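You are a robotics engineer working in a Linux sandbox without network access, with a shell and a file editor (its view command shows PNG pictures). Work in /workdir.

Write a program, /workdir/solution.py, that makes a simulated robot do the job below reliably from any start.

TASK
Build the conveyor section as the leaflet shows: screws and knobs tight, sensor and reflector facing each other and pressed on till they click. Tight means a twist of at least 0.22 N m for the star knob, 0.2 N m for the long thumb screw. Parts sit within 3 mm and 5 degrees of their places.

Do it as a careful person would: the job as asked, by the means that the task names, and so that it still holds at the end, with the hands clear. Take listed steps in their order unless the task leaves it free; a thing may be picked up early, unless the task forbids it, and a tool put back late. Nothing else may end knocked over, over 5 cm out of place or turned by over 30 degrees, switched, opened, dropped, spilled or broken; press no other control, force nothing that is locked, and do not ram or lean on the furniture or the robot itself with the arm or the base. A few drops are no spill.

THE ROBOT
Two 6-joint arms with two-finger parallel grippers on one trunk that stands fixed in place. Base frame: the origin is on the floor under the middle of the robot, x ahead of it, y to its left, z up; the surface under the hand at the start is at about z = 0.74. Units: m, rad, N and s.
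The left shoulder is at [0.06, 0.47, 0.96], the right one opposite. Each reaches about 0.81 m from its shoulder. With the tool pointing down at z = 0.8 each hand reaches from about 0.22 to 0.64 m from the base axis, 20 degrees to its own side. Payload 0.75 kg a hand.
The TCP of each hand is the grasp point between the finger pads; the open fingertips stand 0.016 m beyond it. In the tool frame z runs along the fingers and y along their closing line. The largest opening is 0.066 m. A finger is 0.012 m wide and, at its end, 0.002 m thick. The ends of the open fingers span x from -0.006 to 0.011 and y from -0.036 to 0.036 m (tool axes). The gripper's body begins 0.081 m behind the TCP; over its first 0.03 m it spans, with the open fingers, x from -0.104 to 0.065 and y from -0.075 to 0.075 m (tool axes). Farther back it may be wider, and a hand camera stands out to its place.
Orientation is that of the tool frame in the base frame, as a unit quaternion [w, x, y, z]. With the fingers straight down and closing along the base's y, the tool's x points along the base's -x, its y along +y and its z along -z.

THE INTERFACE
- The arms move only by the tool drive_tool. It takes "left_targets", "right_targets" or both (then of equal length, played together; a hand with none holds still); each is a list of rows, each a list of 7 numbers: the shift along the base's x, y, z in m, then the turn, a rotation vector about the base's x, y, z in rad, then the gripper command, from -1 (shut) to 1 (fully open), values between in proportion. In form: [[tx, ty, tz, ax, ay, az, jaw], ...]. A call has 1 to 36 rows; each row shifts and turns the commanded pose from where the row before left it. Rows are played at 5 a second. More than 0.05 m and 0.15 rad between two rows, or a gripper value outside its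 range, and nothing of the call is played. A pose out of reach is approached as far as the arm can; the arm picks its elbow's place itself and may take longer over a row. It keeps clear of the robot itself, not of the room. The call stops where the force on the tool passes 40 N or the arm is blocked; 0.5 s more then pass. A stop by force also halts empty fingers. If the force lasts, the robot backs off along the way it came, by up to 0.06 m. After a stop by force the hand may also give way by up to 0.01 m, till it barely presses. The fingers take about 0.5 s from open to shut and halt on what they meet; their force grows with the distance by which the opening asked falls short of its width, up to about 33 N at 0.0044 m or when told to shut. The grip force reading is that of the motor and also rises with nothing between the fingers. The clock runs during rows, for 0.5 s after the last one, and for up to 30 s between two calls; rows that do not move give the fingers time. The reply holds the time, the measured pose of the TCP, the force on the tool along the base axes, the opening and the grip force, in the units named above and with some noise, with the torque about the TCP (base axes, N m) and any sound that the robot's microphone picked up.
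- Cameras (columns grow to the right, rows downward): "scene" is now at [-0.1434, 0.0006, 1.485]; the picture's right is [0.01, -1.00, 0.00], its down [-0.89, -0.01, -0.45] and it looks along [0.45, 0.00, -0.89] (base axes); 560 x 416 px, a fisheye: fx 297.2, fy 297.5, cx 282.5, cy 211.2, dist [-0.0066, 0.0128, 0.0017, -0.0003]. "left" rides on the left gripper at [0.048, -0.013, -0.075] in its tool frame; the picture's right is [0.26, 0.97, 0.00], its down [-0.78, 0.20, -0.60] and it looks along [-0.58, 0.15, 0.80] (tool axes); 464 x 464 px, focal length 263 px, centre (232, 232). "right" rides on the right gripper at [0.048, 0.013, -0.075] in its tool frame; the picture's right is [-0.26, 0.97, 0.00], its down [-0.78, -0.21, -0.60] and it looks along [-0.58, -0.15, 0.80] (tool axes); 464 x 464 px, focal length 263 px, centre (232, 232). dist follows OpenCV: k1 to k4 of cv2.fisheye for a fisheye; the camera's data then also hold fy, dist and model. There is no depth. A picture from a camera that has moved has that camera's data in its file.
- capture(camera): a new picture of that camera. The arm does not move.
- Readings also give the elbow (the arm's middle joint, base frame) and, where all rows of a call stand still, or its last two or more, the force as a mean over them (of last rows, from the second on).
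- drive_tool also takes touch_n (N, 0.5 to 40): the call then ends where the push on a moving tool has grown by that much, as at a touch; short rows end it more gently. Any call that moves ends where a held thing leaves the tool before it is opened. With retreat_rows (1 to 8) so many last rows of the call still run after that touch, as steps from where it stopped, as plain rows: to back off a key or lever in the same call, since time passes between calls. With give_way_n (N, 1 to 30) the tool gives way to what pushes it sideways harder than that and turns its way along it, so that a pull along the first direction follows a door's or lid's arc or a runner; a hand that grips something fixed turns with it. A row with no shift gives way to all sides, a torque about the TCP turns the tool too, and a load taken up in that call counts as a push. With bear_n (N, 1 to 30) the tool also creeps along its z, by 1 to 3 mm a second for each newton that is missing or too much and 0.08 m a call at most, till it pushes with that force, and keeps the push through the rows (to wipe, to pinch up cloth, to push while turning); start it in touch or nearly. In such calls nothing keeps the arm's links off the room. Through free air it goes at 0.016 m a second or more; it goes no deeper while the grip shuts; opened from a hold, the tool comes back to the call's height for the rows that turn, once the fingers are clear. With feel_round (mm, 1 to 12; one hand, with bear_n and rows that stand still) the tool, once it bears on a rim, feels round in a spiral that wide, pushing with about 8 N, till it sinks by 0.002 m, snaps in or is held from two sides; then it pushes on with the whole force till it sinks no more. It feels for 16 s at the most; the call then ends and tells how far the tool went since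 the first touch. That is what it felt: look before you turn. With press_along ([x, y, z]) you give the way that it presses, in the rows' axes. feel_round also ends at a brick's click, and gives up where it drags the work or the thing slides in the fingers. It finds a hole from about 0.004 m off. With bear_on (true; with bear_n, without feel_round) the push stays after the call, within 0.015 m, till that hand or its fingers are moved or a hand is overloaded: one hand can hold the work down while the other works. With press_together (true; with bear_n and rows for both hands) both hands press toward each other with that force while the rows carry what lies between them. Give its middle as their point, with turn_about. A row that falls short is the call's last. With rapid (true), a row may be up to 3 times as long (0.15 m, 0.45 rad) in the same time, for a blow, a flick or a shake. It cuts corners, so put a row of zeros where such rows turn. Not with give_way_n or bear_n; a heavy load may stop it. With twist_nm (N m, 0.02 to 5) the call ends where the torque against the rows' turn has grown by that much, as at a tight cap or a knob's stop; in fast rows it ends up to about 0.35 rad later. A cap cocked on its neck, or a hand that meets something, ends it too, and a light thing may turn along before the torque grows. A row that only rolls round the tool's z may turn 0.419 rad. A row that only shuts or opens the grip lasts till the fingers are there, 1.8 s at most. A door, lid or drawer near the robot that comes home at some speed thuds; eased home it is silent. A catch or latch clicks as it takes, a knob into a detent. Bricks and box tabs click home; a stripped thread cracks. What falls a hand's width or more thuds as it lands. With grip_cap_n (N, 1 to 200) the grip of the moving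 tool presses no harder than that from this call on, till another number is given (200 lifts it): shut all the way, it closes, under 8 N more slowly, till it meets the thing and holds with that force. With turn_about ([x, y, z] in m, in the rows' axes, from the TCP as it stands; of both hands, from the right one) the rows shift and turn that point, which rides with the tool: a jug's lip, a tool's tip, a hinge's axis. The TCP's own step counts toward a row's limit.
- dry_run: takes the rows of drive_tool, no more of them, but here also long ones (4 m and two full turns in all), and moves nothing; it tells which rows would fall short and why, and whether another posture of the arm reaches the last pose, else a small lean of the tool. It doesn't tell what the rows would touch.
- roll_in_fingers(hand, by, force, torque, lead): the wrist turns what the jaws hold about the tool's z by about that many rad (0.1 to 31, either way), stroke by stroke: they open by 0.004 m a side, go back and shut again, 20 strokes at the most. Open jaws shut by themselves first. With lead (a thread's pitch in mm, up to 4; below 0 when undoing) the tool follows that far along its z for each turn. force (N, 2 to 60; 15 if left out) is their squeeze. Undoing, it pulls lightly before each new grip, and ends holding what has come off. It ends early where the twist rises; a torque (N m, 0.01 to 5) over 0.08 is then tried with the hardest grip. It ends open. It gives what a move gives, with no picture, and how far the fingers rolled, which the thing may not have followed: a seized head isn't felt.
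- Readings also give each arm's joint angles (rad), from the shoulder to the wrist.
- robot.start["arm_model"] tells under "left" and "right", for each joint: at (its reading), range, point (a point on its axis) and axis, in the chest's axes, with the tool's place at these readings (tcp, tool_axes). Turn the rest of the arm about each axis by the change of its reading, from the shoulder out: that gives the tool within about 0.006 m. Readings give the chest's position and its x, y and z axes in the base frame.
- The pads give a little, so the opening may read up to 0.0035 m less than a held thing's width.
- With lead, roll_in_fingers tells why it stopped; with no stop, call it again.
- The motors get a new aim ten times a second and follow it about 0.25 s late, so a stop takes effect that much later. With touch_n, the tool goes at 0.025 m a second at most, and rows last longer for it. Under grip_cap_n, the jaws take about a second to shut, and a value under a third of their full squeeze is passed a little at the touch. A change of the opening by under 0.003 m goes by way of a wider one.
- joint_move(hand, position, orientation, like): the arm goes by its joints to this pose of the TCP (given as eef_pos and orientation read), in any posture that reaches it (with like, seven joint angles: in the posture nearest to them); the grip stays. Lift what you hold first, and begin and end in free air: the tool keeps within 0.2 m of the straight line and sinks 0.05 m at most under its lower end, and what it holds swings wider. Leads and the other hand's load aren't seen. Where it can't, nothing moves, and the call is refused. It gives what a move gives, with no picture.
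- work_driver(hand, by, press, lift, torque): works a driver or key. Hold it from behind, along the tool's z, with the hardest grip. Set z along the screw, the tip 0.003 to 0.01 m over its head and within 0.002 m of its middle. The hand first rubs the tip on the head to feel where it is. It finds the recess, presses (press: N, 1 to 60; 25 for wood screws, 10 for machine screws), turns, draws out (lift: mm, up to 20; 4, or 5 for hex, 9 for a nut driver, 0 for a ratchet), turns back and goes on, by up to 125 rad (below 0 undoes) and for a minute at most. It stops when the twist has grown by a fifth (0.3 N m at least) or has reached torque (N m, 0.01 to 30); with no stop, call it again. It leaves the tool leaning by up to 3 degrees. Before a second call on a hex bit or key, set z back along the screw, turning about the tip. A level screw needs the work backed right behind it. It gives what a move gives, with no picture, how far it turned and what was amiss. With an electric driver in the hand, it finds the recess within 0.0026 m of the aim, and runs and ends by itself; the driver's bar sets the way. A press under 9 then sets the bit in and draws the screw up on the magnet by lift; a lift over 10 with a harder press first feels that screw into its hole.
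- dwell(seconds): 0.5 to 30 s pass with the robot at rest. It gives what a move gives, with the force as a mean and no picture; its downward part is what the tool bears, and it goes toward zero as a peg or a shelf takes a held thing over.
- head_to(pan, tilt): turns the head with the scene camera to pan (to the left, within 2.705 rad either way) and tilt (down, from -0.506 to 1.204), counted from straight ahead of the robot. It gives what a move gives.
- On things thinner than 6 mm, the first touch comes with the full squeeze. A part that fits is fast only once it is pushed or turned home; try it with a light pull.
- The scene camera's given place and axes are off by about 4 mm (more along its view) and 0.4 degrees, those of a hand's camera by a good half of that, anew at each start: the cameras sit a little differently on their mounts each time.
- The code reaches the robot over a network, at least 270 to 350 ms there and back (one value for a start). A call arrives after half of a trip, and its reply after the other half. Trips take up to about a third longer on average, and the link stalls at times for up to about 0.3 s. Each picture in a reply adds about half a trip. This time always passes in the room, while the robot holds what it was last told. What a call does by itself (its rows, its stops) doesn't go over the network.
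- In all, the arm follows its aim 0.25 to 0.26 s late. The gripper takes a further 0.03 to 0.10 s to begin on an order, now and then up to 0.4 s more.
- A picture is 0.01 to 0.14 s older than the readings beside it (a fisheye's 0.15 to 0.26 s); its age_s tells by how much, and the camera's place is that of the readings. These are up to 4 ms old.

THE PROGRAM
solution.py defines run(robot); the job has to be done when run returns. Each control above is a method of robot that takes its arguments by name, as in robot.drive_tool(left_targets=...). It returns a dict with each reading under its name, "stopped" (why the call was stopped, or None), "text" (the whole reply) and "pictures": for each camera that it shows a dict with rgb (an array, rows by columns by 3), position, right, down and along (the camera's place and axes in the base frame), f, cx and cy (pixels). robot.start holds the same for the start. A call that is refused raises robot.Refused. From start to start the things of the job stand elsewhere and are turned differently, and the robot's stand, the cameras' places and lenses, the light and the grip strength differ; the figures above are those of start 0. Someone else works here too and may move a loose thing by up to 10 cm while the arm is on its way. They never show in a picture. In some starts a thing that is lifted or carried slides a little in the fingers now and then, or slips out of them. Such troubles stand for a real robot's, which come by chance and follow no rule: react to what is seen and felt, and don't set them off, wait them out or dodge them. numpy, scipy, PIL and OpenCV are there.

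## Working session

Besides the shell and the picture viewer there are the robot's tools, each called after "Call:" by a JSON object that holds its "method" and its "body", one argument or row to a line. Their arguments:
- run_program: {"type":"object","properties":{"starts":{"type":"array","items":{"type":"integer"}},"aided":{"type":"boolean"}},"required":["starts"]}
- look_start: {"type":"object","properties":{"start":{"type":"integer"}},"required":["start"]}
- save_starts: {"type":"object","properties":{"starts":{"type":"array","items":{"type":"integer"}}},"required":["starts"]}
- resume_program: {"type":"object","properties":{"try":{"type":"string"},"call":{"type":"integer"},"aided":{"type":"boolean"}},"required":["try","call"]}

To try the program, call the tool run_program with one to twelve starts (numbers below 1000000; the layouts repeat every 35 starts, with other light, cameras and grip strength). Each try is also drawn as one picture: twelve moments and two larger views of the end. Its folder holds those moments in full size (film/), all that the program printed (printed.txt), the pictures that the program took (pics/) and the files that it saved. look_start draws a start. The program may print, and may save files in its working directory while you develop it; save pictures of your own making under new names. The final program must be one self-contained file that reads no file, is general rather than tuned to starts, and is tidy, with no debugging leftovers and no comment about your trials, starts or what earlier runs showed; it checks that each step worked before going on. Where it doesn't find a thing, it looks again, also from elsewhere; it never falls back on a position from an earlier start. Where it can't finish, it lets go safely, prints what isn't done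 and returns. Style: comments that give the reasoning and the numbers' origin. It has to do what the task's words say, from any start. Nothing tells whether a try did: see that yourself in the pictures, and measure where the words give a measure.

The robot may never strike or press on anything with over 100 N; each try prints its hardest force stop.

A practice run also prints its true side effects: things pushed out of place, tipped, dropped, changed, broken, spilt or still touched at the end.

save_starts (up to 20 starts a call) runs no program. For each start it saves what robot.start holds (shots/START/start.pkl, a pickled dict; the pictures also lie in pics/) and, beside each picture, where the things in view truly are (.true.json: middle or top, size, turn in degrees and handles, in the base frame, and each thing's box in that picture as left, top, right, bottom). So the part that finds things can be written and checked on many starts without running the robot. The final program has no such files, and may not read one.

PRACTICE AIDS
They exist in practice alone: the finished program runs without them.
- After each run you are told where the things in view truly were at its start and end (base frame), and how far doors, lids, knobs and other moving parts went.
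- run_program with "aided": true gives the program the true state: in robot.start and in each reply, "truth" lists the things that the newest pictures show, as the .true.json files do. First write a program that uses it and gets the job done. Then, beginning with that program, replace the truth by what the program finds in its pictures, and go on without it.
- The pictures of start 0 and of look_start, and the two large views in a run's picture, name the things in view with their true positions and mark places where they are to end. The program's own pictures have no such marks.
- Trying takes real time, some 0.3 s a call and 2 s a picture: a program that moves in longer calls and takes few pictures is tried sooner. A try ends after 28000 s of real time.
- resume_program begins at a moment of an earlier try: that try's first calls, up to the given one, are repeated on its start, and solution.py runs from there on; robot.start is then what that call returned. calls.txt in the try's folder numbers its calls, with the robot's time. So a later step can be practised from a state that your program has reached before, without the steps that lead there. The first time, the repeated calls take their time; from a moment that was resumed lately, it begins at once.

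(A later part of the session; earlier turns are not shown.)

View /workdir/runs/042_start1116/film.png

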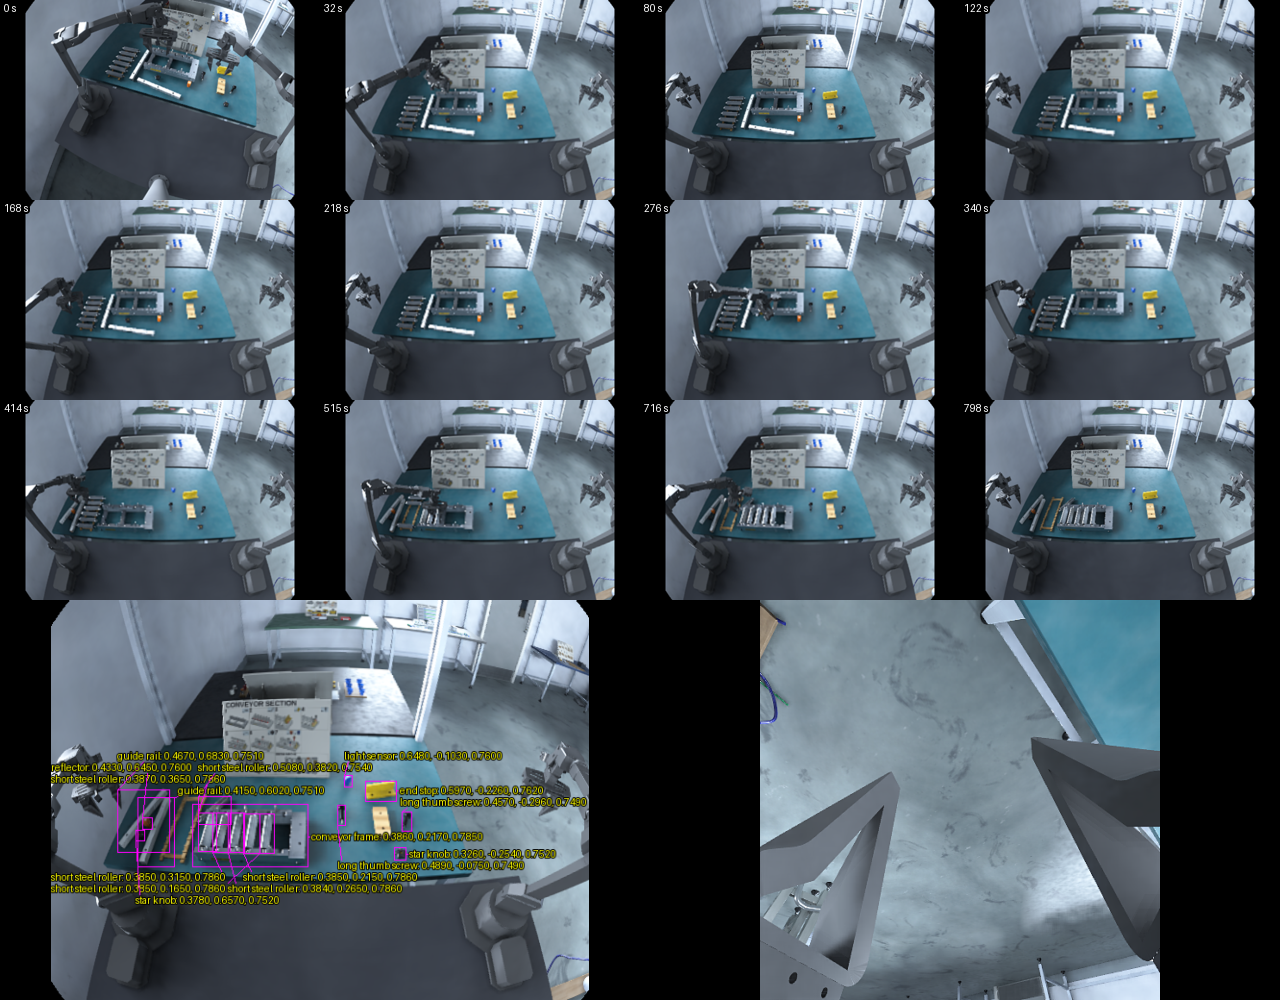

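```bash
cd /workdir; wc -l src/*; grep -n "^def \|^class \|    def " src/p[3-8]*.py | cut -c1-150
```

```text
   150 src/p1_math.py
   350 src/p2_vision.py
   223 src/p3_parts.py
   260 src/p4_overview.py
   359 src/p5_robot.py
   344 src/p6_bench.py
   361 src/p7_hands.py
   611 src/p8_job.py
  2658 total
src/p3_parts.py:12:def frame_shape():
src/p3_parts.py:49:def roller_shape(half=61, radius=14, axle=3.6, end=78):
src/p3_parts.py:57:def rail_shape(half=146, width=11, height=22, hole=4.5, holes_only=False):
src/p3_parts.py:66:def stop_shape(front=-22, wall=-14, back=14, base=8, half=55.8, top=44, hole=4.3, pad=-26, low=15, high=39, side=51):
src/p3_parts.py:82:def screw_shape(thread=16, neck=57, length=71, core=3.8, shank=6.9, head=12.6):
src/p3_parts.py:91:def knob_shape(hub=8.7, under=15.4, rim=22.8, top=25, mean=16.96, lobe=2.36, face=0.88, recess=0.32):
src/p3_parts.py:106:def eye_shape(lens, socket=9.9, low=(-9.9, -12, 13.9), high=(9.9, 12, 40.1), bend=1.6):
src/p3_parts.py:124:def block_shape():
src/p3_parts.py:132:def leaflet_shape():
src/p3_parts.py:144:class Kind:
src/p3_parts.py:150:    def __init__(self, name, shape, rest, turns, grasps=()):
src/p3_parts.py:155:    def freedom(self, span):
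src/p3_parts.py:160:    def rests(self, T):
src/p3_parts.py:166:    def lying(self, x, y, yaw):
src/p3_parts.py:171:    def alike(self, T):
src/p3_parts.py:182:def grasps(point, width, yaws=(0, 180), leans=range(-60, 43, 6), cost=0.0, skews=(0,)):
src/p3_parts.py:213:class Thing:
src/p3_parts.py:216:    def __init__(self, kind, T):
src/p3_parts.py:222:    def centre(self):
src/p4_overview.py:8:def blur(a, sigma):
src/p4_overview.py:12:def grown(mask, cells):
src/p4_overview.py:16:def ramp(value, low, high):
src/p4_overview.py:20:def level(points, height):
src/p4_overview.py:26:def footprint(kind, yaw):
src/p4_overview.py:37:def cells_under(solids):
src/p4_overview.py:46:def overlap(image, mask):
src/p4_overview.py:51:class Overview:
src/p4_overview.py:55:    def __init__(self, view, bench=None):
src/p4_overview.py:93:    def covered(self, cells):
src/p4_overview.py:100:    def plan(self, image, height):
src/p4_overview.py:105:    def silhouette(self, shape, T):
src/p4_overview.py:112:    def account_for(self, solids, margin=2):
src/p4_overview.py:116:    def guesses(self, kind, keep, allowed):
src/p4_overview.py:135:    def blocked(self):
src/p4_overview.py:139:    def find_large(self, kind, x, turns):
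src/p4_overview.py:150:    def find(self, kind, keep, allowed):
src/p4_overview.py:162:    def tint(self, kind, T):
src/p4_overview.py:168:    def marks(self, kind):
src/p4_overview.py:173:    def marked(self, kind, T):
src/p4_overview.py:177:    def merit(self, kind, found):
src/p4_overview.py:192:def cube(reach_mm, step_mm):
src/p4_overview.py:196:def find_anyhow(sights, kind, spot):
src/p4_overview.py:204:    def in_room(points):
src/p4_overview.py:239:    def judged(T):
src/p5_robot.py:9:class Trouble(Exception):
src/p5_robot.py:13:def finger_lines(width):
src/p5_robot.py:23:def finger_solids(width):
src/p5_robot.py:30:class Arm:
src/p5_robot.py:33:    def __init__(self, rig, side):
src/p5_robot.py:54:    def reading(self, name):
src/p5_robot.py:57:    def told_joints(self):
src/p5_robot.py:68:    def joints(self):
src/p5_robot.py:71:    def tool(self):
src/p5_robot.py:74:    def stretch(self, T):
src/p5_robot.py:78:    def azimuth(self, point):
src/p5_robot.py:81:    def width(self):
src/p5_robot.py:84:    def look(self):
src/p5_robot.py:95:    def place_view(self, view):
src/p5_robot.py:99:    def find_mount(self, view):
src/p5_robot.py:120:    def lag(self, q, way):
src/p5_robot.py:129:    def aim_for(self, q, way):
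src/p5_robot.py:133:    def learn_lag(self, before, way):
src/p5_robot.py:145:    def reset_aim(self):
src/p5_robot.py:159:    def rows(self, path):
src/p5_robot.py:174:    def play(self, rows, **options):
src/p5_robot.py:186:    def follow(self, path, free=True, **options):
src/p5_robot.py:194:    def line(self, start, goal, speed):
src/p5_robot.py:200:    def move(self, goal, speed=0.12, **options):
src/p5_robot.py:203:    def settle(self, goal, within=0.8 * MM, tries=4):
src/p5_robot.py:211:    def route(self, goal, step):
src/p5_robot.py:221:    def set_jaws(self, width):
src/p5_robot.py:225:    def grip(self, width):
src/p5_robot.py:230:    def holds(self):
src/p5_robot.py:236:    def roll(self, to, step=0.42, **options):
src/p5_robot.py:244:    def twist(self):
src/p5_robot.py:248:    def bear_round(self, wanted):
src/p5_robot.py:261:    def tug(self):
src/p5_robot.py:274:def ease(count):
src/p5_robot.py:280:class Rig:
src/p5_robot.py:285:    def __init__(self, robot):
src/p5_robot.py:292:    def call(self, name, **arguments):
src/p5_robot.py:302:    def frame(self):
src/p5_robot.py:305:    def frame_moved(self, shift, turn, to=None):
src/p5_robot.py:311:    def effects(self, arm, told_joints, spell):
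src/p5_robot.py:321:    def frame_prior(self, view):
src/p5_robot.py:325:    def absorb(self, view, found):
src/p5_robot.py:332:    def solve(self):
src/p6_bench.py:9:def hand_points(width_mm):
src/p6_bench.py:27:def clearance(points, solids, least=0.02):
src/p6_bench.py:38:def cramp(T, width, solids):
src/p6_bench.py:47:def viewpoint(arm, point, distance, yaw=0.0, lean=0.0, tip=0.0):
src/p6_bench.py:59:def moved_lengthwise(view, thing, found):
src/p6_bench.py:66:class Bench:
src/p6_bench.py:69:    def __init__(self, rig):
src/p6_bench.py:76:    def solids(self, without=None):
src/p6_bench.py:83:    def nearest_arm(self, point, favour=0.03):
src/p6_bench.py:87:    def go(self, arm, goal):
src/p6_bench.py:97:        def clear(T):
src/p6_bench.py:116:    def park(self, arm):
src/p6_bench.py:119:    def use(self, arm):
src/p6_bench.py:125:    def look(self, arm, without=None):
src/p6_bench.py:130:    def look_at(self, kind, T, distance, arm=None, yaw=0.0):
src/p6_bench.py:142:    def overview(self, pan=0.0, tilt=0.85):
src/p6_bench.py:156:    def find_frame(self):
src/p6_bench.py:171:    def sight_frame(self, view, least=None):
src/p6_bench.py:194:    def calibrate(self, arm):
src/p6_bench.py:210:    def check_frame(self):
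src/p6_bench.py:225:    def missing(self, kind):
src/p6_bench.py:228:    def take_stock(self, view, strictness=1.2):
src/p6_bench.py:247:    def seek(self, kinds):
src/p6_bench.py:268:    def locate(self, view, thing, span, turns):
src/p6_bench.py:289:    def inspect(self, thing, arm=None):
src/p6_bench.py:297:    def hunt(self, kind, spot, yaw=0.0):
src/p6_bench.py:316:    def seek_near(self, thing, spot):
src/p6_bench.py:324:    def lose(self, thing):
src/p6_bench.py:328:    def blocked(self):
src/p6_bench.py:334:    def free_places(self, thing, kept_clear):
src/p7_hands.py:13:def strain(arm, T):
src/p7_hands.py:26:def backed(T, height):
src/p7_hands.py:32:def easiest(arm, options, solids, limit=np.inf, above=raised):
src/p7_hands.py:52:def tip_height(T, opening):
src/p7_hands.py:57:def approaches(kind, T, grasp):
src/p7_hands.py:81:def placings(kind, goal, tool, width):
src/p7_hands.py:94:class Station:
src/p7_hands.py:97:    def __init__(self, kind, T, solids, taking):
src/p7_hands.py:101:    def way(self, arm, grasp, limit):
src/p7_hands.py:112:class Hands(Bench):
src/p7_hands.py:115:    def station(self, thing, T=None, taking=False):
src/p7_hands.py:120:    def plan(self, start, goal, upright=False, limit=20.0):
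src/p7_hands.py:134:    def pick(self, thing, plan):
src/p7_hands.py:169:    def see_held(self, arm, margin=0.11):
src/p7_hands.py:189:        def worth(f):  # a swing that shows a face edge-on makes several edges match one, so it has to earn its size
src/p7_hands.py:207:    def best_goal(self, arm, goal):
src/p7_hands.py:217:    def let_go(self, arm, back=0.04 * EZ):
src/p7_hands.py:225:    def set_down(self, arm, tool, goal, on_frame):
src/p7_hands.py:240:    def shift(self, thing, places, onward=None, limit=20.0):
src/p7_hands.py:263:    def tip_over(self, rail):
src/p7_hands.py:272:    def pass_on(self, thing, goal, upright, plan):
src/p7_hands.py:280:        def shared(giver):
src/p7_hands.py:286:        def to_goal(start, limit):
src/p7_hands.py:289:        def to_taker(start, limit):
src/p7_hands.py:304:    def fetch(self, thing, seat, upright=False):
src/p7_hands.py:324:    def recover(self):
src/p7_hands.py:342:def righted(kind, T):
src/p7_hands.py:349:def on_its_side(view, rail):
src/p7_hands.py:356:def swept(poses, margin):
src/p8_job.py:16:def leaflet_places(far):
src/p8_job.py:30:def dragged(F, site, step):
src/p8_job.py:43:def drag_force(poses, grasp):
src/p8_job.py:48:class Job(Hands):
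src/p8_job.py:49:    def __init__(self, robot):
src/p8_job.py:59:    def awkwardness(self, F, owners):
src/p8_job.py:68:    def plan_pull(self):
src/p8_job.py:79:        def touches(poses, points, margin):
src/p8_job.py:120:    def owners(self):
src/p8_job.py:128:    def pull(self, arm, grasp, poses):
src/p8_job.py:159:    def way_later(self, kind, T, F, limit=6.0):
src/p8_job.py:165:    def bring_frame_near(self):
src/p8_job.py:192:    def align(self, arm, seat, rise):
src/p8_job.py:216:    def landings(self, arm, goal, entry, count, within=np.inf, doubt=1.2 * MM):
src/p8_job.py:245:    def insert(self, arm, seat, entry):
src/p8_job.py:261:    def see_seated(self, arm, thing, seat, distances=(0, 0.2, 0.25)):
src/p8_job.py:286:    def fit_part(self, place):
src/p8_job.py:306:    def unfit(self, thing):
src/p8_job.py:309:    def spare_parts(self, kind):
src/p8_job.py:314:    def drop_in(self, arm, thing, seat, entry):
src/p8_job.py:320:    def lay_stop(self, arm, thing, seat, entry):
src/p8_job.py:347:    def check_stop(self, stop, limit=3 * MM):
src/p8_job.py:359:    def in_stop(self, seat):
src/p8_job.py:364:    def onto_thread(self, arm, goal, off):
src/p8_job.py:375:    def stand_screw(self, arm, thing, seat, entry):
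src/p8_job.py:381:    def take_out(self, screw):
src/p8_job.py:389:    def start_knob(self, arm, thing, seat, entry):
src/p8_job.py:407:    def press_on(self, arm, thing, seat, entry):
src/p8_job.py:422:    def take_head(self, thing):
src/p8_job.py:427:        def upright(lean=np.zeros(3)):
src/p8_job.py:431:        def round_head():
src/p8_job.py:471:    def catch_thread(self, place):
src/p8_job.py:494:    def tighten(self, place):
src/p8_job.py:526:    def prepare(self):
src/p8_job.py:540:    def find_again(self, kinds):
src/p8_job.py:552:    def next_step(self):
src/p8_job.py:572:    def is_done(self, place):
src/p8_job.py:575:    def work(self):
src/p8_job.py:609:def run(robot):
```

```bash
cd /workdir; sed -n 59,344p src/p6_bench.py
```

```text
def moved_lengthwise(view, thing, found):
    """The sides of a long part still fit after it has been moved along itself, but its true pose fits far better."""
    slides = np.outer(np.r_[-100:-15:2, 16:101:2] * MM, found.T[:3, :3] @ thing.shape.lengthwise)
    moved = best_slides([view], thing.shape, spins(found.T, EZ, (-1, 0, 1)), slides, 1)[0]
    return fit(view, thing.shape, moved, thing.kind.freedom(0.01), reaches=(4, 3, 2, 1.5, 1.5)).score > found.score + 0.12


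class Bench:
    """What is known of the things on the table, and the looking that keeps it true."""

    def __init__(self, rig):
        self.rig, self.arms, self.things = rig, list(rig.arms.values()), []
        self.busy = None  # the arm that is out over the table
        self.head_fix = np.eye(4)  # takes what the head's camera sees to where the hands find it
        self.top = None  # the cells of the bench's top
        self.lost_at = {}  # for a kind of part, where one last went missing

    def solids(self, without=None):
        for thing in self.things:
            if thing.seat is not None:
                thing.T = self.rig.frame @ thing.seat
        frame = [(FRAME, self.rig.frame)] if self.rig.spells else []
        return frame + [(t.shape, t.T) for t in self.things if t is not without]

    def nearest_arm(self, point, favour=0.03):
        """The arm that is out already counts as nearer by the favour."""
        return min(self.arms, key=lambda arm: norm(arm.shoulder - point) - favour * (arm is self.busy))

    def go(self, arm, goal):
        """Takes the hand to a pose, rising only where something is in the way. A part is carried low and slowly."""
        solids, start = self.solids(arm.thing), arm.tool()
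        points = np.vstack(hand_points(round(max(arm.width(), (arm.jaw + 1) / 2 * OPEN) / MM)))
        steps = arm.route(goal, 0.024 if arm.thing else 0.04)
        floors = np.array([T[2, 3] for T in steps])
        if arm.thing:
            points = np.vstack([points, carry(arm.held, arm.thing.shape.skin)])
            floors[1:-1] = floors.min()

        def clear(T):
            # The arm trails its rows, so the middle of a way needs more room than its ends. 21 mm clear the empty rack.
            room = min(0.021, 0.002 + 0.3 * min(norm(T[:3, 3] - end[:3, 3]) for end in (start, goal)))
            return clearance(carry(T, points), solids, 0.022) > room

        needs = np.array([floors[0]] + [next((z for z in np.arange(floor, 1.15, 0.008) if clear(at_height(T, z))), np.inf)
                                        for T, floor in zip(steps[1:], floors[1:])])
        if np.isinf(needs).any():
            raise Trouble(f"the {arm.side} arm found no clear way")
        # Rows cut corners, so the hand is up a row before each obstacle and stays up for a row after it.
        apart = np.abs(np.subtract.outer(*[np.arange(len(steps))] * 2))
        heights = (needs - 0.02 * (apart - 2 * (needs > floors)).clip(0)).max(1)
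        over = [at_height(T, z) for T, z in zip(steps, heights)]
        up, down = (arm.line(A, B, 0.12) if abs(A[2, 3] - B[2, 3]) > 0.003 else []
                    for A, B in ((start, over[0]), (over[-1], goal)))
        stopped = arm.follow(up + [inverse(arm.shoulder, T) for T in over[2::2]] + down)
        if stopped:
            raise Trouble(f"the {arm.side} arm was stopped on its way ({stopped})")

    def park(self, arm):
        self.go(arm, pose(rot(EZ * 0.5 * SIGN[arm.side]) @ DOWN, (0.3, 0.6 * SIGN[arm.side], 1.0)))

    def use(self, arm):
        """Only one arm is out over the table at a time."""
        if self.busy not in (None, arm):
            self.park(self.busy)
        self.busy = arm

    def look(self, arm, without=None):
        view = arm.look()
        view.screens = self.solids(without)
        return view

    def look_at(self, kind, T, distance, arm=None, yaw=0.0):
        """A hand picture of a place. Long parts get to lie across the picture, where the fingers hide none of them."""
        centre = carry(T, kind.shape.middle)
        arm = arm or self.nearest_arm(centre)
        if kind in (RAIL, ROLLER, STOP):
            yaw += np.clip(wrap(2 * (heading(T) - arm.azimuth(centre)) + math.pi * (kind is not STOP)) / 2, -1.1, 1.1)
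        self.use(arm)
        if not arm.thing:
            arm.set_jaws(OPEN)
        self.go(arm, viewpoint(arm, centre, distance, yaw))
        return self.look(arm)

    def overview(self, pan=0.0, tilt=0.85):
        """The whole bench from the head, with the arms out of the way."""
        self.use(None)
        self.rig.call("head_to", pan=pan, tilt=tilt)
        self.rig.call("dwell", seconds=0.5)
        view = View(self.rig.call("capture", camera="scene")["pictures"]["scene"])
        view.T = self.head_fix @ view.T
        sight = Overview(view)
        if self.top is not None and sight.bench.sum() < 0.97 * self.top.sum():  # a row of parts can cut a corner off
            sight = Overview(view, self.top)
        return sight

    # -- the frame

    def find_frame(self):
        """Finds the leaflet, which is in the way of the hands, and the frame."""
        for pan, tilt in ((0, 0.85), (0.25, 1.0), (-0.25, 0.7)):
            sight = self.overview(pan, tilt)
            leaflet = sight.find_large(LEAFLET, 0.77, range(-40, 41, 2))
            if leaflet.score > 0.5:  # true fits score over 0.6
                self.things = [t for t in self.things if t.kind is not LEAFLET] + [Thing(LEAFLET, leaflet.T)]
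                sight.view.blind |= sight.silhouette(LEAFLET.shape, leaflet.T)
            frame = sight.find_large(BASE, 0.48, range(0, 360, 3))
            self.rig.note("scene frame", sight.view, frame, Thing(BASE, frame.T))
            if frame.score > 0.38:  # true fits score over 0.45, false ones about 0.3
                self.rig.frame_moved(0.01, 0.02, flat(*frame.T[:2, 3], heading(frame.T)))
                return
        raise Trouble("the frame was not found")

    def sight_frame(self, view, least=None):
        """Finds the frame in a hand picture and feeds it to the filter. Gives its pose as seen, or None."""
        rig = self.rig
        prior = rig.frame_prior(view)
        deviation = np.sqrt(np.diag(np.linalg.inv(prior)))
        if deviation[3:5].max() > 0.7 * DEG:
            starts = search_aim(view, FRAME, rig.frame)
        elif deviation[:2].max() > 2.5 * MM:
            starts = search(view, FRAME, rig.frame, 2.5 * deviation[:2].max(), np.linspace(-2.5, 2.5, 9) * deviation[5])
        else:
            starts = [rig.frame]
        fits = [fit(view, FRAME, T, prior, rig.frame, (8, 6, 4, 3, 2, 1.5, 1.5)) for T in starts]
        found = max(fits, key=lambda f: f.score, default=Fit(None))
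        rig.note("frame", view, found, None)
        view.frame_score = found.score
        if found.count < 40 and deviation[:2].max() < 2.5 * MM:  # it is all but hidden, and was seen a moment ago
            return rig.frame
        if found.count < 40 or found.score < (least or 0.65 * rig.arms[view.side].keenness):
            return None
        seen = inv(view.T) @ found.T
        rig.absorb(view, found)
        return view.T @ seen

    def calibrate(self, arm):
        """Looks at the frame from several sides, which shows how far each joint reads off."""
        self.use(arm)
        scores = []
        for yaw, lean, tip, distance in ((0, 15, 0, 0.32), (-55, 25, 15, 0.27), (55, 5, -15, 0.27), (0, 0, 0, 0.22),
                                         (30, 25, 0, 0.3), (-30, 10, 0, 0.3), (0, 30, 0, 0.35)):
            self.go(arm, viewpoint(arm, carry(self.rig.frame, (0, 0, 0.04)), distance, yaw * DEG, lean * DEG, tip * DEG))
            view = self.look(arm)
            arm.find_mount(view)
            if self.sight_frame(view, 0.44) is not None:  # true fits score 0.48 to 0.85
                scores.append(view.frame_score)
            if len(scores) == 4:
                arm.keenness = np.mean(scores)
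                return
        raise Trouble(f"the {arm.side} hand camera could not make out the frame")

    def check_frame(self):
        """Looks at the frame from above. If it is not where it was, it is sought close by, and then from the head."""
        for attempt in range(3):
            view = self.look_at(BASE, self.rig.frame, 0.26 + 0.03 * attempt, self.busy)
            if self.sight_frame(view) is not None:
                return
            self.rig.frame_moved(0.015, 0.06)
            if self.sight_frame(view) is not None:
                return
            if attempt == 1:
                self.find_frame()
        raise Trouble("the frame could not be made out")

    # -- the loose parts

    def missing(self, kind):
        return STOCK[kind][0] - sum(t.kind is kind for t in self.things)

    def take_stock(self, view, strictness=1.2):
        """Notes the missing parts that a hand picture shows whole: the large ones first, and the best fits first."""
        sight = Overview(view, self.top)
        sight.account_for(view.screens)
        self.rig.note("stock", view, Fit(None), None)
        near = grown(self.top, 5) & (np.linalg.norm(level(GRID, 0) - view.T[:3, 3], axis=2) < 0.48)
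        for large in (True, False):
            finds = [(kind, found) for kind in STOCK if self.missing(kind) and (kind.shape.size > 0.1) == large
                     for found in sight.find(kind, self.missing(kind) + 2, near)]
            while finds:
                merits = [sight.merit(kind, found) / STOCK[kind][1] * (self.missing(kind) > 0) for kind, found in finds]
                kind, found = finds.pop(np.argmax(merits))
                say("   merit %.2f" % max(merits), kind.name, carry(found.T, kind.shape.middle)[:2], "score %.2f" % found.score)
                if max(merits) < strictness:
                    break
                self.things.append(Thing(kind, found.T))
                sight.account_for([(kind.shape, found.T)])
                view.screens = view.screens + [(kind.shape, found.T)]

    def seek(self, kinds):
        """Looks closely wherever the head sees something that might be a missing part. What is still missing
        is sought again from other sides, all over the bench, and less and less strictly."""
        for yaw, strictness in ((0.0, 1.5), (0.8, 1.2), (-0.8, 0.85)):
            if not any(self.missing(kind) for kind in kinds):
                break
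            sight = self.overview()
            self.top = sight.bench
            reach = np.min([np.linalg.norm(GRID - arm.shoulder[:2], axis=2) for arm in self.arms], 0) < 0.8
            for kind in kinds:
                sight.account_for(self.solids())
                for guess in sight.guesses(kind, 2 * STOCK[kind][0] + 3, grown(self.top, 5) & reach):
                    sight.account_for(self.solids())
                    if self.missing(kind) and sight.tint(kind, guess) > 0.15:
                        say("guess", kind.name, guess[:2, 3], "%.2f" % sight.tint(kind, guess))
                        self.take_stock(self.look_at(kind, guess, 0.22 + 0.45 * kind.shape.size, yaw=yaw), strictness)
            for y, x in product((-0.5, -0.3, -0.1, 0.1, 0.3, 0.5), (0.33, 0.48, 0.63)) if yaw > 0 else ():
                if any(self.missing(kind) for kind in kinds if kind is not BLOCK):
                    say("sweep", x, y, [k.name for k in kinds if self.missing(k)])
                    self.take_stock(self.look_at(KNOB, flat(x, y), 0.33), strictness)

    def locate(self, view, thing, span, turns):
        """Fits a lying part near where it is thought to be; tells whether it is there."""
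        if thing.kind is ROLLER and thing.seat is not None:  # its slot tells more than its shiny sides
            seen = self.sight_frame(view)
            thing.T = (self.rig.frame if seen is None else seen) @ thing.seat
            fits = [fit(view, thing.shape, thing.T, spread(0.7, 0.3), reaches=(3, 2, 1.5, 1.5))]
        else:
            view.screens = self.solids(thing)
            fits = [fit(view, thing.shape, T, thing.kind.freedom(span), reaches=(4, 3, 2, 1.5, 1.5))
                    for rest in thing.kind.rests(thing.T) for T in search(view, thing.shape, rest, span, turns, 6)]
        found = max(fits, key=lambda f: f.score, default=Fit(None))
        self.rig.note(thing.name, view, found, thing)
        if thing.seat is None and thing.shape.size > 0.1 and found.count and moved_lengthwise(view, thing, found):
            return False
        if found.score < 0.5 * self.rig.arms[view.side].keenness or found.count < 0.35 * thing.shape.count:
            return False
        thing.T = found.T
        if thing.seat is not None:
            thing.seat = inv(self.rig.frame) @ found.T
        return True

    def inspect(self, thing, arm=None):
        """Looks at a part from above, to learn just how it lies. If it is gone, looks round the place for it."""
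        view = self.look_at(thing.kind, thing.T, 0.17 + 0.3 * thing.shape.size, arm)
        turns = np.arange(0, 360 / thing.kind.turns, 8) if thing.kind.turns != 2 else np.arange(-6, 7, 2)
        if not self.locate(view, thing, 0.012, turns * DEG):
            self.lose(thing)
        return view

    def hunt(self, kind, spot, yaw=0.0):
        """Looks at a spot from three sides for a part that may lie there any way up, or on top of something."""
        arm, sights = self.nearest_arm(spot), []
        self.use(arm)
        arm.set_jaws(OPEN)
        for turn, tip, distance in ((0, 0, 0.3), (-50, 22, 0.28), (50, -22, 0.28)):
            self.go(arm, viewpoint(arm, level(spot[:2], 0.02), distance, yaw + turn * DEG, tip=tip * DEG))
            view = self.look(arm)
            self.take_stock(view)
            if not self.missing(kind):
                return
            sights.append(Overview(view, self.top))
            sights[-1].account_for(view.screens)
        found = find_anyhow(sights, kind, spot)
        self.rig.note("hunt " + kind.name, view, found, Thing(kind, found.T)) if found.count else None
        if found.score > 0.53 * arm.keenness:  # false fits reach 0.48
            self.things.append(Thing(kind, righted(kind, found.T)))
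            self.things[-1].doubtful = True

    def seek_near(self, thing, spot):
        """Forgets where a part was and looks for it round a spot. A hunt that led astray once is not repeated."""
        self.things.remove(thing)
        self.lost_at[thing.kind] = spot
        self.take_stock(self.look_at(KNOB, flat(*spot[:2]), 0.36))
        if self.missing(thing.kind) and not thing.doubtful:
            self.hunt(thing.kind, spot)

    def lose(self, thing):
        self.seek_near(thing, thing.centre)
        raise Trouble(f"the {thing.name} is no longer where it was")

    def blocked(self):
        """The cells that are off the bench or taken by things that are not known, such as the rollers' rack."""
        sight = self.overview()
        sight.account_for(self.solids(), 3)
        return sight.blocked()

    def free_places(self, thing, kept_clear):
        """Poses in which a part would lie on free bench, each with a cost that is higher if it is cramped."""
        kind, places = thing.kind, []
        free = ~(self.blocked() | cells_under(self.solids(thing)) | kept_clear)
        for yaw in np.arange(0, 180, {RAIL: 10, KNOB: 180, STOP: 30}.get(kind, 45)) * DEG:
            fits, roomy = (overlap(free, grown(footprint(kind, yaw), cells))[::3, ::3] > 0.999 for cells in (5, 7))
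            for half in (0, math.pi)[:1 + (kind.turns == 1)]:
                T = kind.lying(0, 0, yaw + half)
                places += [(0.1 * (not wide), shifted(T, (*point, 0)))
                           for point, wide in zip(GRID[::3, ::3][fits], roomy[fits])]
        return places
```

```bash
cd /workdir; sed -n 50,361p src/p7_hands.py
```

```text
def tip_height(T, opening):
    """How high the lower fingertip is over the table."""
    return carry(T, [(x, m * (opening / 2 + MM), 0.016) for x in (-0.002, 0.008) for m in (-1, 1)])[:, 2].min() - TABLE


def approaches(kind, T, grasp):
    """The ways to come at a lying part for a grasp, as options for easiest(). Far out, or beside something,
    the hand may have to come askew; the closing fingers then swivel the part on the table."""
    if kind is ROLLER:
        T = righted(kind, T)
    axis, rolls = {ROLLER: (EX, range(-36, 37, 6)), SCREW: (EZ, range(-36, 37, 6)), RAIL: (EX, range(-24, 25, 12)),
                   STOP: (EY, range(-24, 25, 12)), KNOB: (EZ, range(0, 360, 12))}.get(kind, (EZ, [0]))
    if kind is SCREW and abs(T[2, 2]) > 0.7:  # it stands
        rolls = range(0, 360, 12)
    pads, options = carry(T @ grasp.tool, PAD), []
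    for roll, skew in product(rolls, grasp.skews):
        tool = T @ pose(rot(axis * roll * DEG)) @ grasp.tool
        if kind in (RAIL, STOP):
            tool = shifted(tool, pads - carry(tool, PAD))
        tool = swivelled(tool, carry(tool, PAD), EZ * skew * DEG)
        for spare in (SPARE, 0.007):
            opening = min(grasp.width + spare + abs(skew) * 0.55 * MM, OPEN)
            # A shallower grip keeps the tips off the table.
            lift = np.clip(0.003 - tip_height(tool, opening), 0, 0.008 if kind is ROLLER else 0.003)
            cost = (abs(skew) + abs(roll) * (kind in (RAIL, STOP))) / 10 + 0.7 * (spare < SPARE) + 200 * lift
            options.append((backed(tool, lift), opening, cost))
    return options


def placings(kind, goal, tool, width):
    """The ways to put a part down at a goal, with the tool at this pose in the part's frame, as options for easiest()."""
    options = []
    for G in kind.alike(goal):
        fingers, cost = (G @ tool)[:3, 2], 0.0
        if goal[2, 3] > TABLE + 0.03 and kind in (SENSOR, REFLECTOR):  # a leaning hand cocks them on their pins
            cost = (angle_between(fingers, -EZ) / (12 * DEG)) ** 2
        if goal[2, 3] > TABLE + 0.03 and kind is SCREW:  # from the rollers' side the stop's wall hides the tip
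            cost = 4 * max(unit(fingers[:2]) @ goal[:2, 0] - 0.3, 0)
        options.append((G @ tool, width + SPARE, cost))
    return options


class Station:
    """A pose at which a part is to be taken up or put down, and the easiest ways for the hands to be there."""

    def __init__(self, kind, T, solids, taking):
        self.kind, self.T, self.taking, self.known = kind, T, taking, {}
        self.solids = solids + [(kind.shape, T)] * taking

    def way(self, arm, grasp, limit):
        tried, way = self.known.get((arm, id(grasp)), (0, None))
        if way is None and limit > tried and norm(self.T[:2, 3] - arm.shoulder[:2]) < 0.82:
            options = (approaches(self.kind, self.T, grasp) if self.taking
                       else placings(self.kind, self.T, grasp.tool, grasp.width))
            if choice := easiest(arm, options, self.solids, limit, backed if self.taking else raised):
                way = Way(choice[0], inv(self.T) @ options[choice[1]][0], options[choice[1]][1])
            self.known[arm, id(grasp)] = limit, way
        return way if way and way.cost < limit else None


class Hands(Bench):
    """The picking up, carrying and setting down of parts."""

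    def station(self, thing, T=None, taking=False):
        """Where a part now lies, to take it from, or else the given pose."""
        solids = self.solids(thing)
        return Station(thing.kind, thing.T if T is None else T, solids, taking or T is None)

    def plan(self, start, goal, upright=False, limit=20.0):
        """The easiest way to take a part from one station to another in one grip, or None."""
        best = None
        ends = sorted((start, goal), key=lambda s: -len(s.known))  # what is known already is asked first
        for arm, grasp in product(self.arms, start.kind.grasps):
            if (upright and grasp.lean) or max(norm(s.T[:2, 3] - arm.shoulder[:2]) for s in ends) > 0.82:
                continue
            one = ends[0].way(arm, grasp, limit - grasp.cost)
            other = one and ends[1].way(arm, grasp, limit - grasp.cost - one.cost)
            if other:
                limit = one.cost + other.cost + grasp.cost
                best = Plan(limit, arm, grasp, *(one if ends[0] is start else other)[1:])
        return best

    def pick(self, thing, plan):
        arm, grasp = plan.arm, plan.grasp
        self.use(arm)
        arm.set_jaws(plan.opening)
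        top = carry(thing.T, thing.shape.skin)[:, 2].max()
        rise = top + 0.008 - carry(thing.T @ plan.approach, hand_points(round(plan.opening / MM))[0])[:, 2].min()
        self.go(arm, backed(thing.T @ plan.approach, rise))
        if not self.locate(self.look(arm, thing), thing, 0.003, [0]):
            self.lose(thing)
        goal = thing.T @ plan.approach
        arm.settle(backed(goal, rise))
        if arm.move(goal, speed=0.05) or gap(arm.tool(), goal)[2] > 0.009:  # in free air it comes within 4 mm
            raise Trouble(f"the fingers met something on the way down to the {thing.name}")
        arm.settle(goal, 1.5 * MM, 1)
        # A shallow grip would squeeze a roller out. Half closed, the fingers of a tilted hand have room to go deeper.
        sink = min(gap(goal @ pose(p=PAD), thing.T @ grasp.tool @ pose(p=PAD))[2], tip_height(goal, grasp.width))
        if thing.kind is ROLLER and sink > 0.001:
            arm.grip(grasp.width + 0.006)
            goal = backed(goal, -sink)
            arm.move(raised(goal, -0.0025), free=False)
            say("  sink %.1f" % (sink / MM), mmdeg(gap(arm.tool(), goal)))
        held = inv(arm.tool()) @ goal @ inv(grasp.tool)
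        # The closing pads square the part and centre it between them, but do not shift it along them.
        point = carry(grasp.tool, PAD) * ((0, 0, 1) if thing.kind in (KNOB, SCREW) else 1)
        held = shifted(held, carry(inv(arm.tool()) @ thing.T, point) * (1, 0, 1) - carry(held, point))
        reading = arm.grip(0)
        say("  grip %.1f of %.1f" % (reading / MM, grasp.width / MM), mmdeg(gap(arm.tool(), goal)))
        if not -0.0035 < reading - grasp.width < 0.0035:  # the pads give that much
            raise Trouble(f"the grip on the {thing.name} closed to {reading / MM:.0f} mm")
        arm.thing, arm.held, arm.gripped, arm.grip_width = thing, held, held, reading
        arm.origin = Origin(arm.tool(), thing.T, thing.seat is not None)
        thing.seat, thing.doubtful = None, False
        arm.move(raised(arm.tool(), 0.02), speed=0.05)
        self.see_held(arm)

    def see_held(self, arm, margin=0.11):
        """Measures how a part sits in the fingers. It stays centred between the pads, but can slide and swing.
        That it has done so is believed if the fit is better by the margin."""
        thing = arm.thing
        view = self.look(arm, thing)
        if not arm.holds():
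            raise Trouble(f"the {thing.name} slipped out of the fingers")
        axes, pads, expected = view.tool[:3, :3], carry(view.tool, PAD), view.tool @ arm.gripped
        lever = np.eye(6)
        lever[:3, 3:] = -np.cross(np.eye(3), expected[:3, 3] - pads).T
        tight, loose = (lever.T @ spread(shift, turn, axes) @ lever for shift, turn in
                        (((1, 0.5, 0.4), (0.3, 0.5, 1)), ((4, 0.5, 4), (0.3, 8, 1))))
        found = max((fit(view, thing.shape, T, tight, reaches=(10, 7, 5, 3, 2, 1.5, 1.5))
                     for T in spins(expected, EZ, thing.kind.lobes)), key=lambda f: f.score)
        if thing.kind is KNOB and found.count:  # it is gripped at any turn of its lobes
            arm.gripped = arm.gripped @ pose(rot(EZ * heading(inv(expected) @ found.T)))
        steps = np.arange(-10, 10.1, 1.25) * MM
        slides = np.array([axes @ (x, 0, z) for x in steps for z in steps])
        swings = [swivelled(found.T, pads, axes[:, 1] * swing * DEG) for swing in np.arange(-18, 18.1, 1.5)]

        def worth(f):  # a swing that shows a face edge-on makes several edges match one, so it has to earn its size
            return f.score - 0.01 * abs(gap(f.T, expected)[3:] @ axes[:, 1]) / DEG

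        slid = max((fit(view, thing.shape, T, loose, reaches=(4, 3, 2, 1.5, 1.5))
                    for T in best_slides([view], thing.shape, swings, slides, 4) + [found.T]), key=worth)
        thing.T = expected
        say("   slid? %.2f %.2f" % (found.score, slid.score), slid.count, slid.count and mmdeg(gap(inv(view.tool) @ slid.T, arm.gripped)))
        if worth(slid) > found.score + margin and slid.count > 0.7 * found.count:
            found, arm.gripped = slid, inv(view.tool) @ slid.T
        self.rig.note("held " + thing.name, view, found, thing)
        if found.score > 0.4 * arm.keenness:
            thing.T = found.T
        arm.held = inv(view.tool) @ thing.T
        if thing.kind is KNOB:  # the hand is not to follow the turn of its lobes
            arm.held = arm.held @ pose(rot(EZ * -heading(KNOB.grasps[0].tool @ arm.held)))
        view.screens = view.screens + [(thing.shape, thing.T)]
        return view

    def best_goal(self, arm, goal):
        """Of the poses that come to the same as the goal, the one that is easiest for the held part."""
        options = placings(arm.thing.kind, goal, inv(arm.held), arm.grip_width)
        # A plan leaves 8 mm of the arm's reach unused, and half of that may go to how the part came to be gripped.
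        nearer = [(shifted(T, 0.004 * unit(arm.shoulder - T[:3, 3])), opening, cost) for T, opening, cost in options]
        choice = easiest(arm, options, self.solids(arm.thing)) or easiest(arm, options, []) or easiest(arm, nearer, [])
        if not choice:
            raise Trouble(f"the {arm.thing.name} cannot be brought there as it now sits in the fingers")
        return options[choice[1]][0] @ arm.held

    def let_go(self, arm, back=0.04 * EZ):
        """Takes the load off the arm first, or it would spring as the fingers open."""
        arm.reset_aim()
        arm.grip(arm.grip_width + SPARE)
        arm.thing = None
        arm.move(shifted(arm.tool(), back), speed=0.06, free=False)
        arm.reset_aim()

    def set_down(self, arm, tool, goal, on_frame):
        """Lowers the held part, with the tool at about this pose, till it rests as it would at its goal."""
        thing = arm.thing
        self.go(arm, raised(tool, 0.015))
        self.see_held(arm)
        bottom, lowest = (carry(T, thing.shape.skin)[:, 2].min() for T in (goal, tool @ arm.held))
        off = carry(goal, thing.shape.middle) - carry(tool @ arm.held, thing.shape.middle)
        tool = shifted(tool, np.r_[off[:2], bottom - lowest])
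        arm.settle(raised(tool, 0.006), 1.2 * MM, 2)
        arm.move(raised(tool, -0.004), speed=0.03, free=False)
        say("  set down", mmdeg(gap(arm.tool() @ arm.held, goal)))
        thing.T = righted(thing.kind, shifted(goal, gap(arm.tool(), tool)[:3] * (1, 1, 0)))
        thing.seat = inv(self.rig.frame) @ thing.T if on_frame else None
        self.let_go(arm, 0.04 * (-tool[:3, 2] if thing.kind is RAIL else EZ))  # a tilted rail leans on one finger

    def shift(self, thing, places, onward=None, limit=20.0):
        """Moves a part to one of the first of these places (cost, pose): the one that it is easiest to take it to and,
        if onward is given, to take it on from with a plan that costs less than the limit. Tells whether there was one."""
        start, tried, best = self.station(thing), [], (np.inf, None, None)
        for _, T in sorted(places, key=lambda p: p[0]):
            if len(tried) == 100 or 0.2 * len(tried) + 1 > best[0]:
                break
            if all(norm(gap(T, other) * (1, 1, 1, 0.08, 0.08, 0.08)) > 0.03 for other in tried):
                tried.append(T)
                left = min(best[0] - 0.2 * len(tried), 20)
                plan = self.plan(start, self.station(thing, T), limit=left)
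                then = plan and (onward(self.station(thing, T, taking=True), min(limit, left - plan.cost))
                                 if onward else plan._replace(cost=0))
                if then:
                    best = (plan.cost + then.cost + 0.2 * len(tried), plan, T)
        _, plan, T = best
        if plan:
            say("shift", thing.name, T[:3, 3], "%.0f" % (heading(T) / DEG), plan.arm.side, "%.2f" % plan.cost, len(tried))
            self.pick(thing, plan)
            goal = self.best_goal(plan.arm, T)
            self.set_down(plan.arm, goal @ inv(plan.arm.held), goal, on_frame=T[2, 3] > TABLE + 0.03)
        return plan is not None

    def tip_over(self, rail):
        """A rail that has fallen on its side is put down on an edge, 6 degrees past its balance, and tips on."""
        on_edge = [at(0, -6 * m, 3.5, rot(EX * -51 * m * DEG)) @ at(0, -11 * m) for m in (-1, 1)]
        places = [(cost + norm(T[:2, 3] - rail.centre[:2]), T @ tilted)
                  for cost, T in self.free_places(rail, swept([self.rig.frame], 0.02)) for tilted in on_edge]
        if not self.shift(rail, places):
            raise Trouble("the guide rail lies on its side, and there is no room to tip it over")
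        rail.T = RAIL.lying(*rail.centre[:2], heading(rail.T))

    def pass_on(self, thing, goal, upright, plan):
        """Lays a part somewhere from where it is easier to bring to its goal than by the plan, if there is one.
        Gives the arm that is to go on with it, or None if it was not moved."""
        nearest, taker = (self.nearest_arm(point) for point in (thing.centre, goal.T[:3, 3]))
        places = [(0, self.rig.frame @ rail.seat @ at(x, 0, 22)) for rail in self.things for x in (-128, -55, 55, 128)
                  if thing.kind is KNOB and rail.kind is RAIL and rail.seat is not None]
        places += self.free_places(thing, swept([self.rig.frame], 0.02))

        def shared(giver):
            """The places, ranked by how well both this arm and the taker reach them. At 0.42 m that is easiest."""
            reaches = ([norm(T[:2, 3] - arm.shoulder[:2]) for arm in (giver, taker)] for _, T in places)
            return [(cost + max(given, taken + 0.08 * upright, 0.42) + 0.1 * norm(T[:2, 3] - goal.T[:2, 3])
                     + 9 * (upright and taken > 0.59), T) for (cost, T), (given, taken) in zip(places, reaches)]

        def to_goal(start, limit):
            return self.plan(start, goal, upright, limit)

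        def to_taker(start, limit):
            return next(filter(None, (start.way(taker, grasp, limit) for grasp in thing.kind.grasps)), None)

        # A hand that can only just take the part may do better by first laying it down nearer to itself.
        givers = [nearest] if taker is nearest or (plan and plan.cost < 8) else [nearest, taker]
        if any(self.shift(thing, shared(giver), to_goal, plan.cost - 1.5 if plan else 12) for giver in givers):
            return taker
        if plan:
            return None
        out_of_reach = taker is not nearest and not to_taker(self.station(thing), 6)
        if out_of_reach and self.shift(thing, shared(nearest), to_taker, 6):
            return taker
        easy = [(cost + abs(norm(T[:2, 3] - nearest.shoulder[:2]) - 0.42), T) for cost, T in places]
        return nearest if self.shift(thing, easy) else None

    def fetch(self, thing, seat, upright=False):
        """Gets a part into a hand that can bring it to its seat, if need be by way of places in between."""
        arm = None
        for good_enough in (6, 8, 20, 20):
            view, plan = self.inspect(thing, arm), None
            if thing.kind is RAIL and on_its_side(view, thing):
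                self.tip_over(thing)
                continue
            goal = self.station(thing, self.rig.frame @ seat)
            plan = self.plan(self.station(thing), goal, upright)
            if (plan and plan.cost < good_enough) or not (arm := self.pass_on(thing, goal, upright, plan)):
                break
        if plan is None and thing.doubtful:
            self.lose(thing)
        if plan is None:
            raise Trouble(f"neither hand can bring the {thing.name} to its place")
        say("plan", thing.name, plan.arm.side, "%.2f" % plan.cost, plan.grasp.lean, "%.0f" % (plan.opening / MM))
        self.pick(thing, plan)
        return plan.arm

    def recover(self):
        """After a trouble: puts back what is still held, and gets the hand open and clear."""
        arm = self.busy
        if arm is None:
            return
        thing = arm.thing
        arm.reset_aim()
        if arm.holds() and arm.tug():
            arm.move(raised(arm.tool(), 0.032), speed=0.06, free=False)
            arm.reset_aim()
            return self.set_down(arm, *arm.origin)
        fell, arm.thing = carry(arm.tool(), PAD), None
        arm.grip_width = max(arm.width(), arm.grip_width)
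        self.let_go(arm)
        if thing:
            self.seek_near(thing, fell)


def righted(kind, T):
    """The same pose of a round or square part, turned about its axis to the way it is taken to lie."""
    axis, step = {ROLLER: (EX, 2), SCREW: (EZ, 2), RAIL: (EX, 90)}.get(kind, (EZ, 360))
    middle = pose(p=kind.shape.middle * (kind is RAIL))
    return max(spins(T @ middle, axis, range(0, 360, step)), key=lambda S: S[2, :3] @ kind.rest[2, :3]) @ inv(middle)


def on_its_side(view, rail):
    """Holes that are there score over 0.5, and a plain face scores nothing."""
    holes = fit(view, rail_shape(holes_only=True), rail.T, spread(0.7, 0.2), reaches=(2, 1.5))
    say("   holes %.2f" % holes.score, holes.count)
    return holes.count > 0 and holes.score < 0.2


def swept(poses, margin):
    """The cells that the frame covers at any of these poses."""
    cells = np.zeros(GRID.shape[:2], bool)
    for T in poses:
        cells |= (np.abs((GRID - T[:2, 3]) @ T[:2, :2]) < FRAME.bounds[1][:2] + margin).all(2)
    return cells
```

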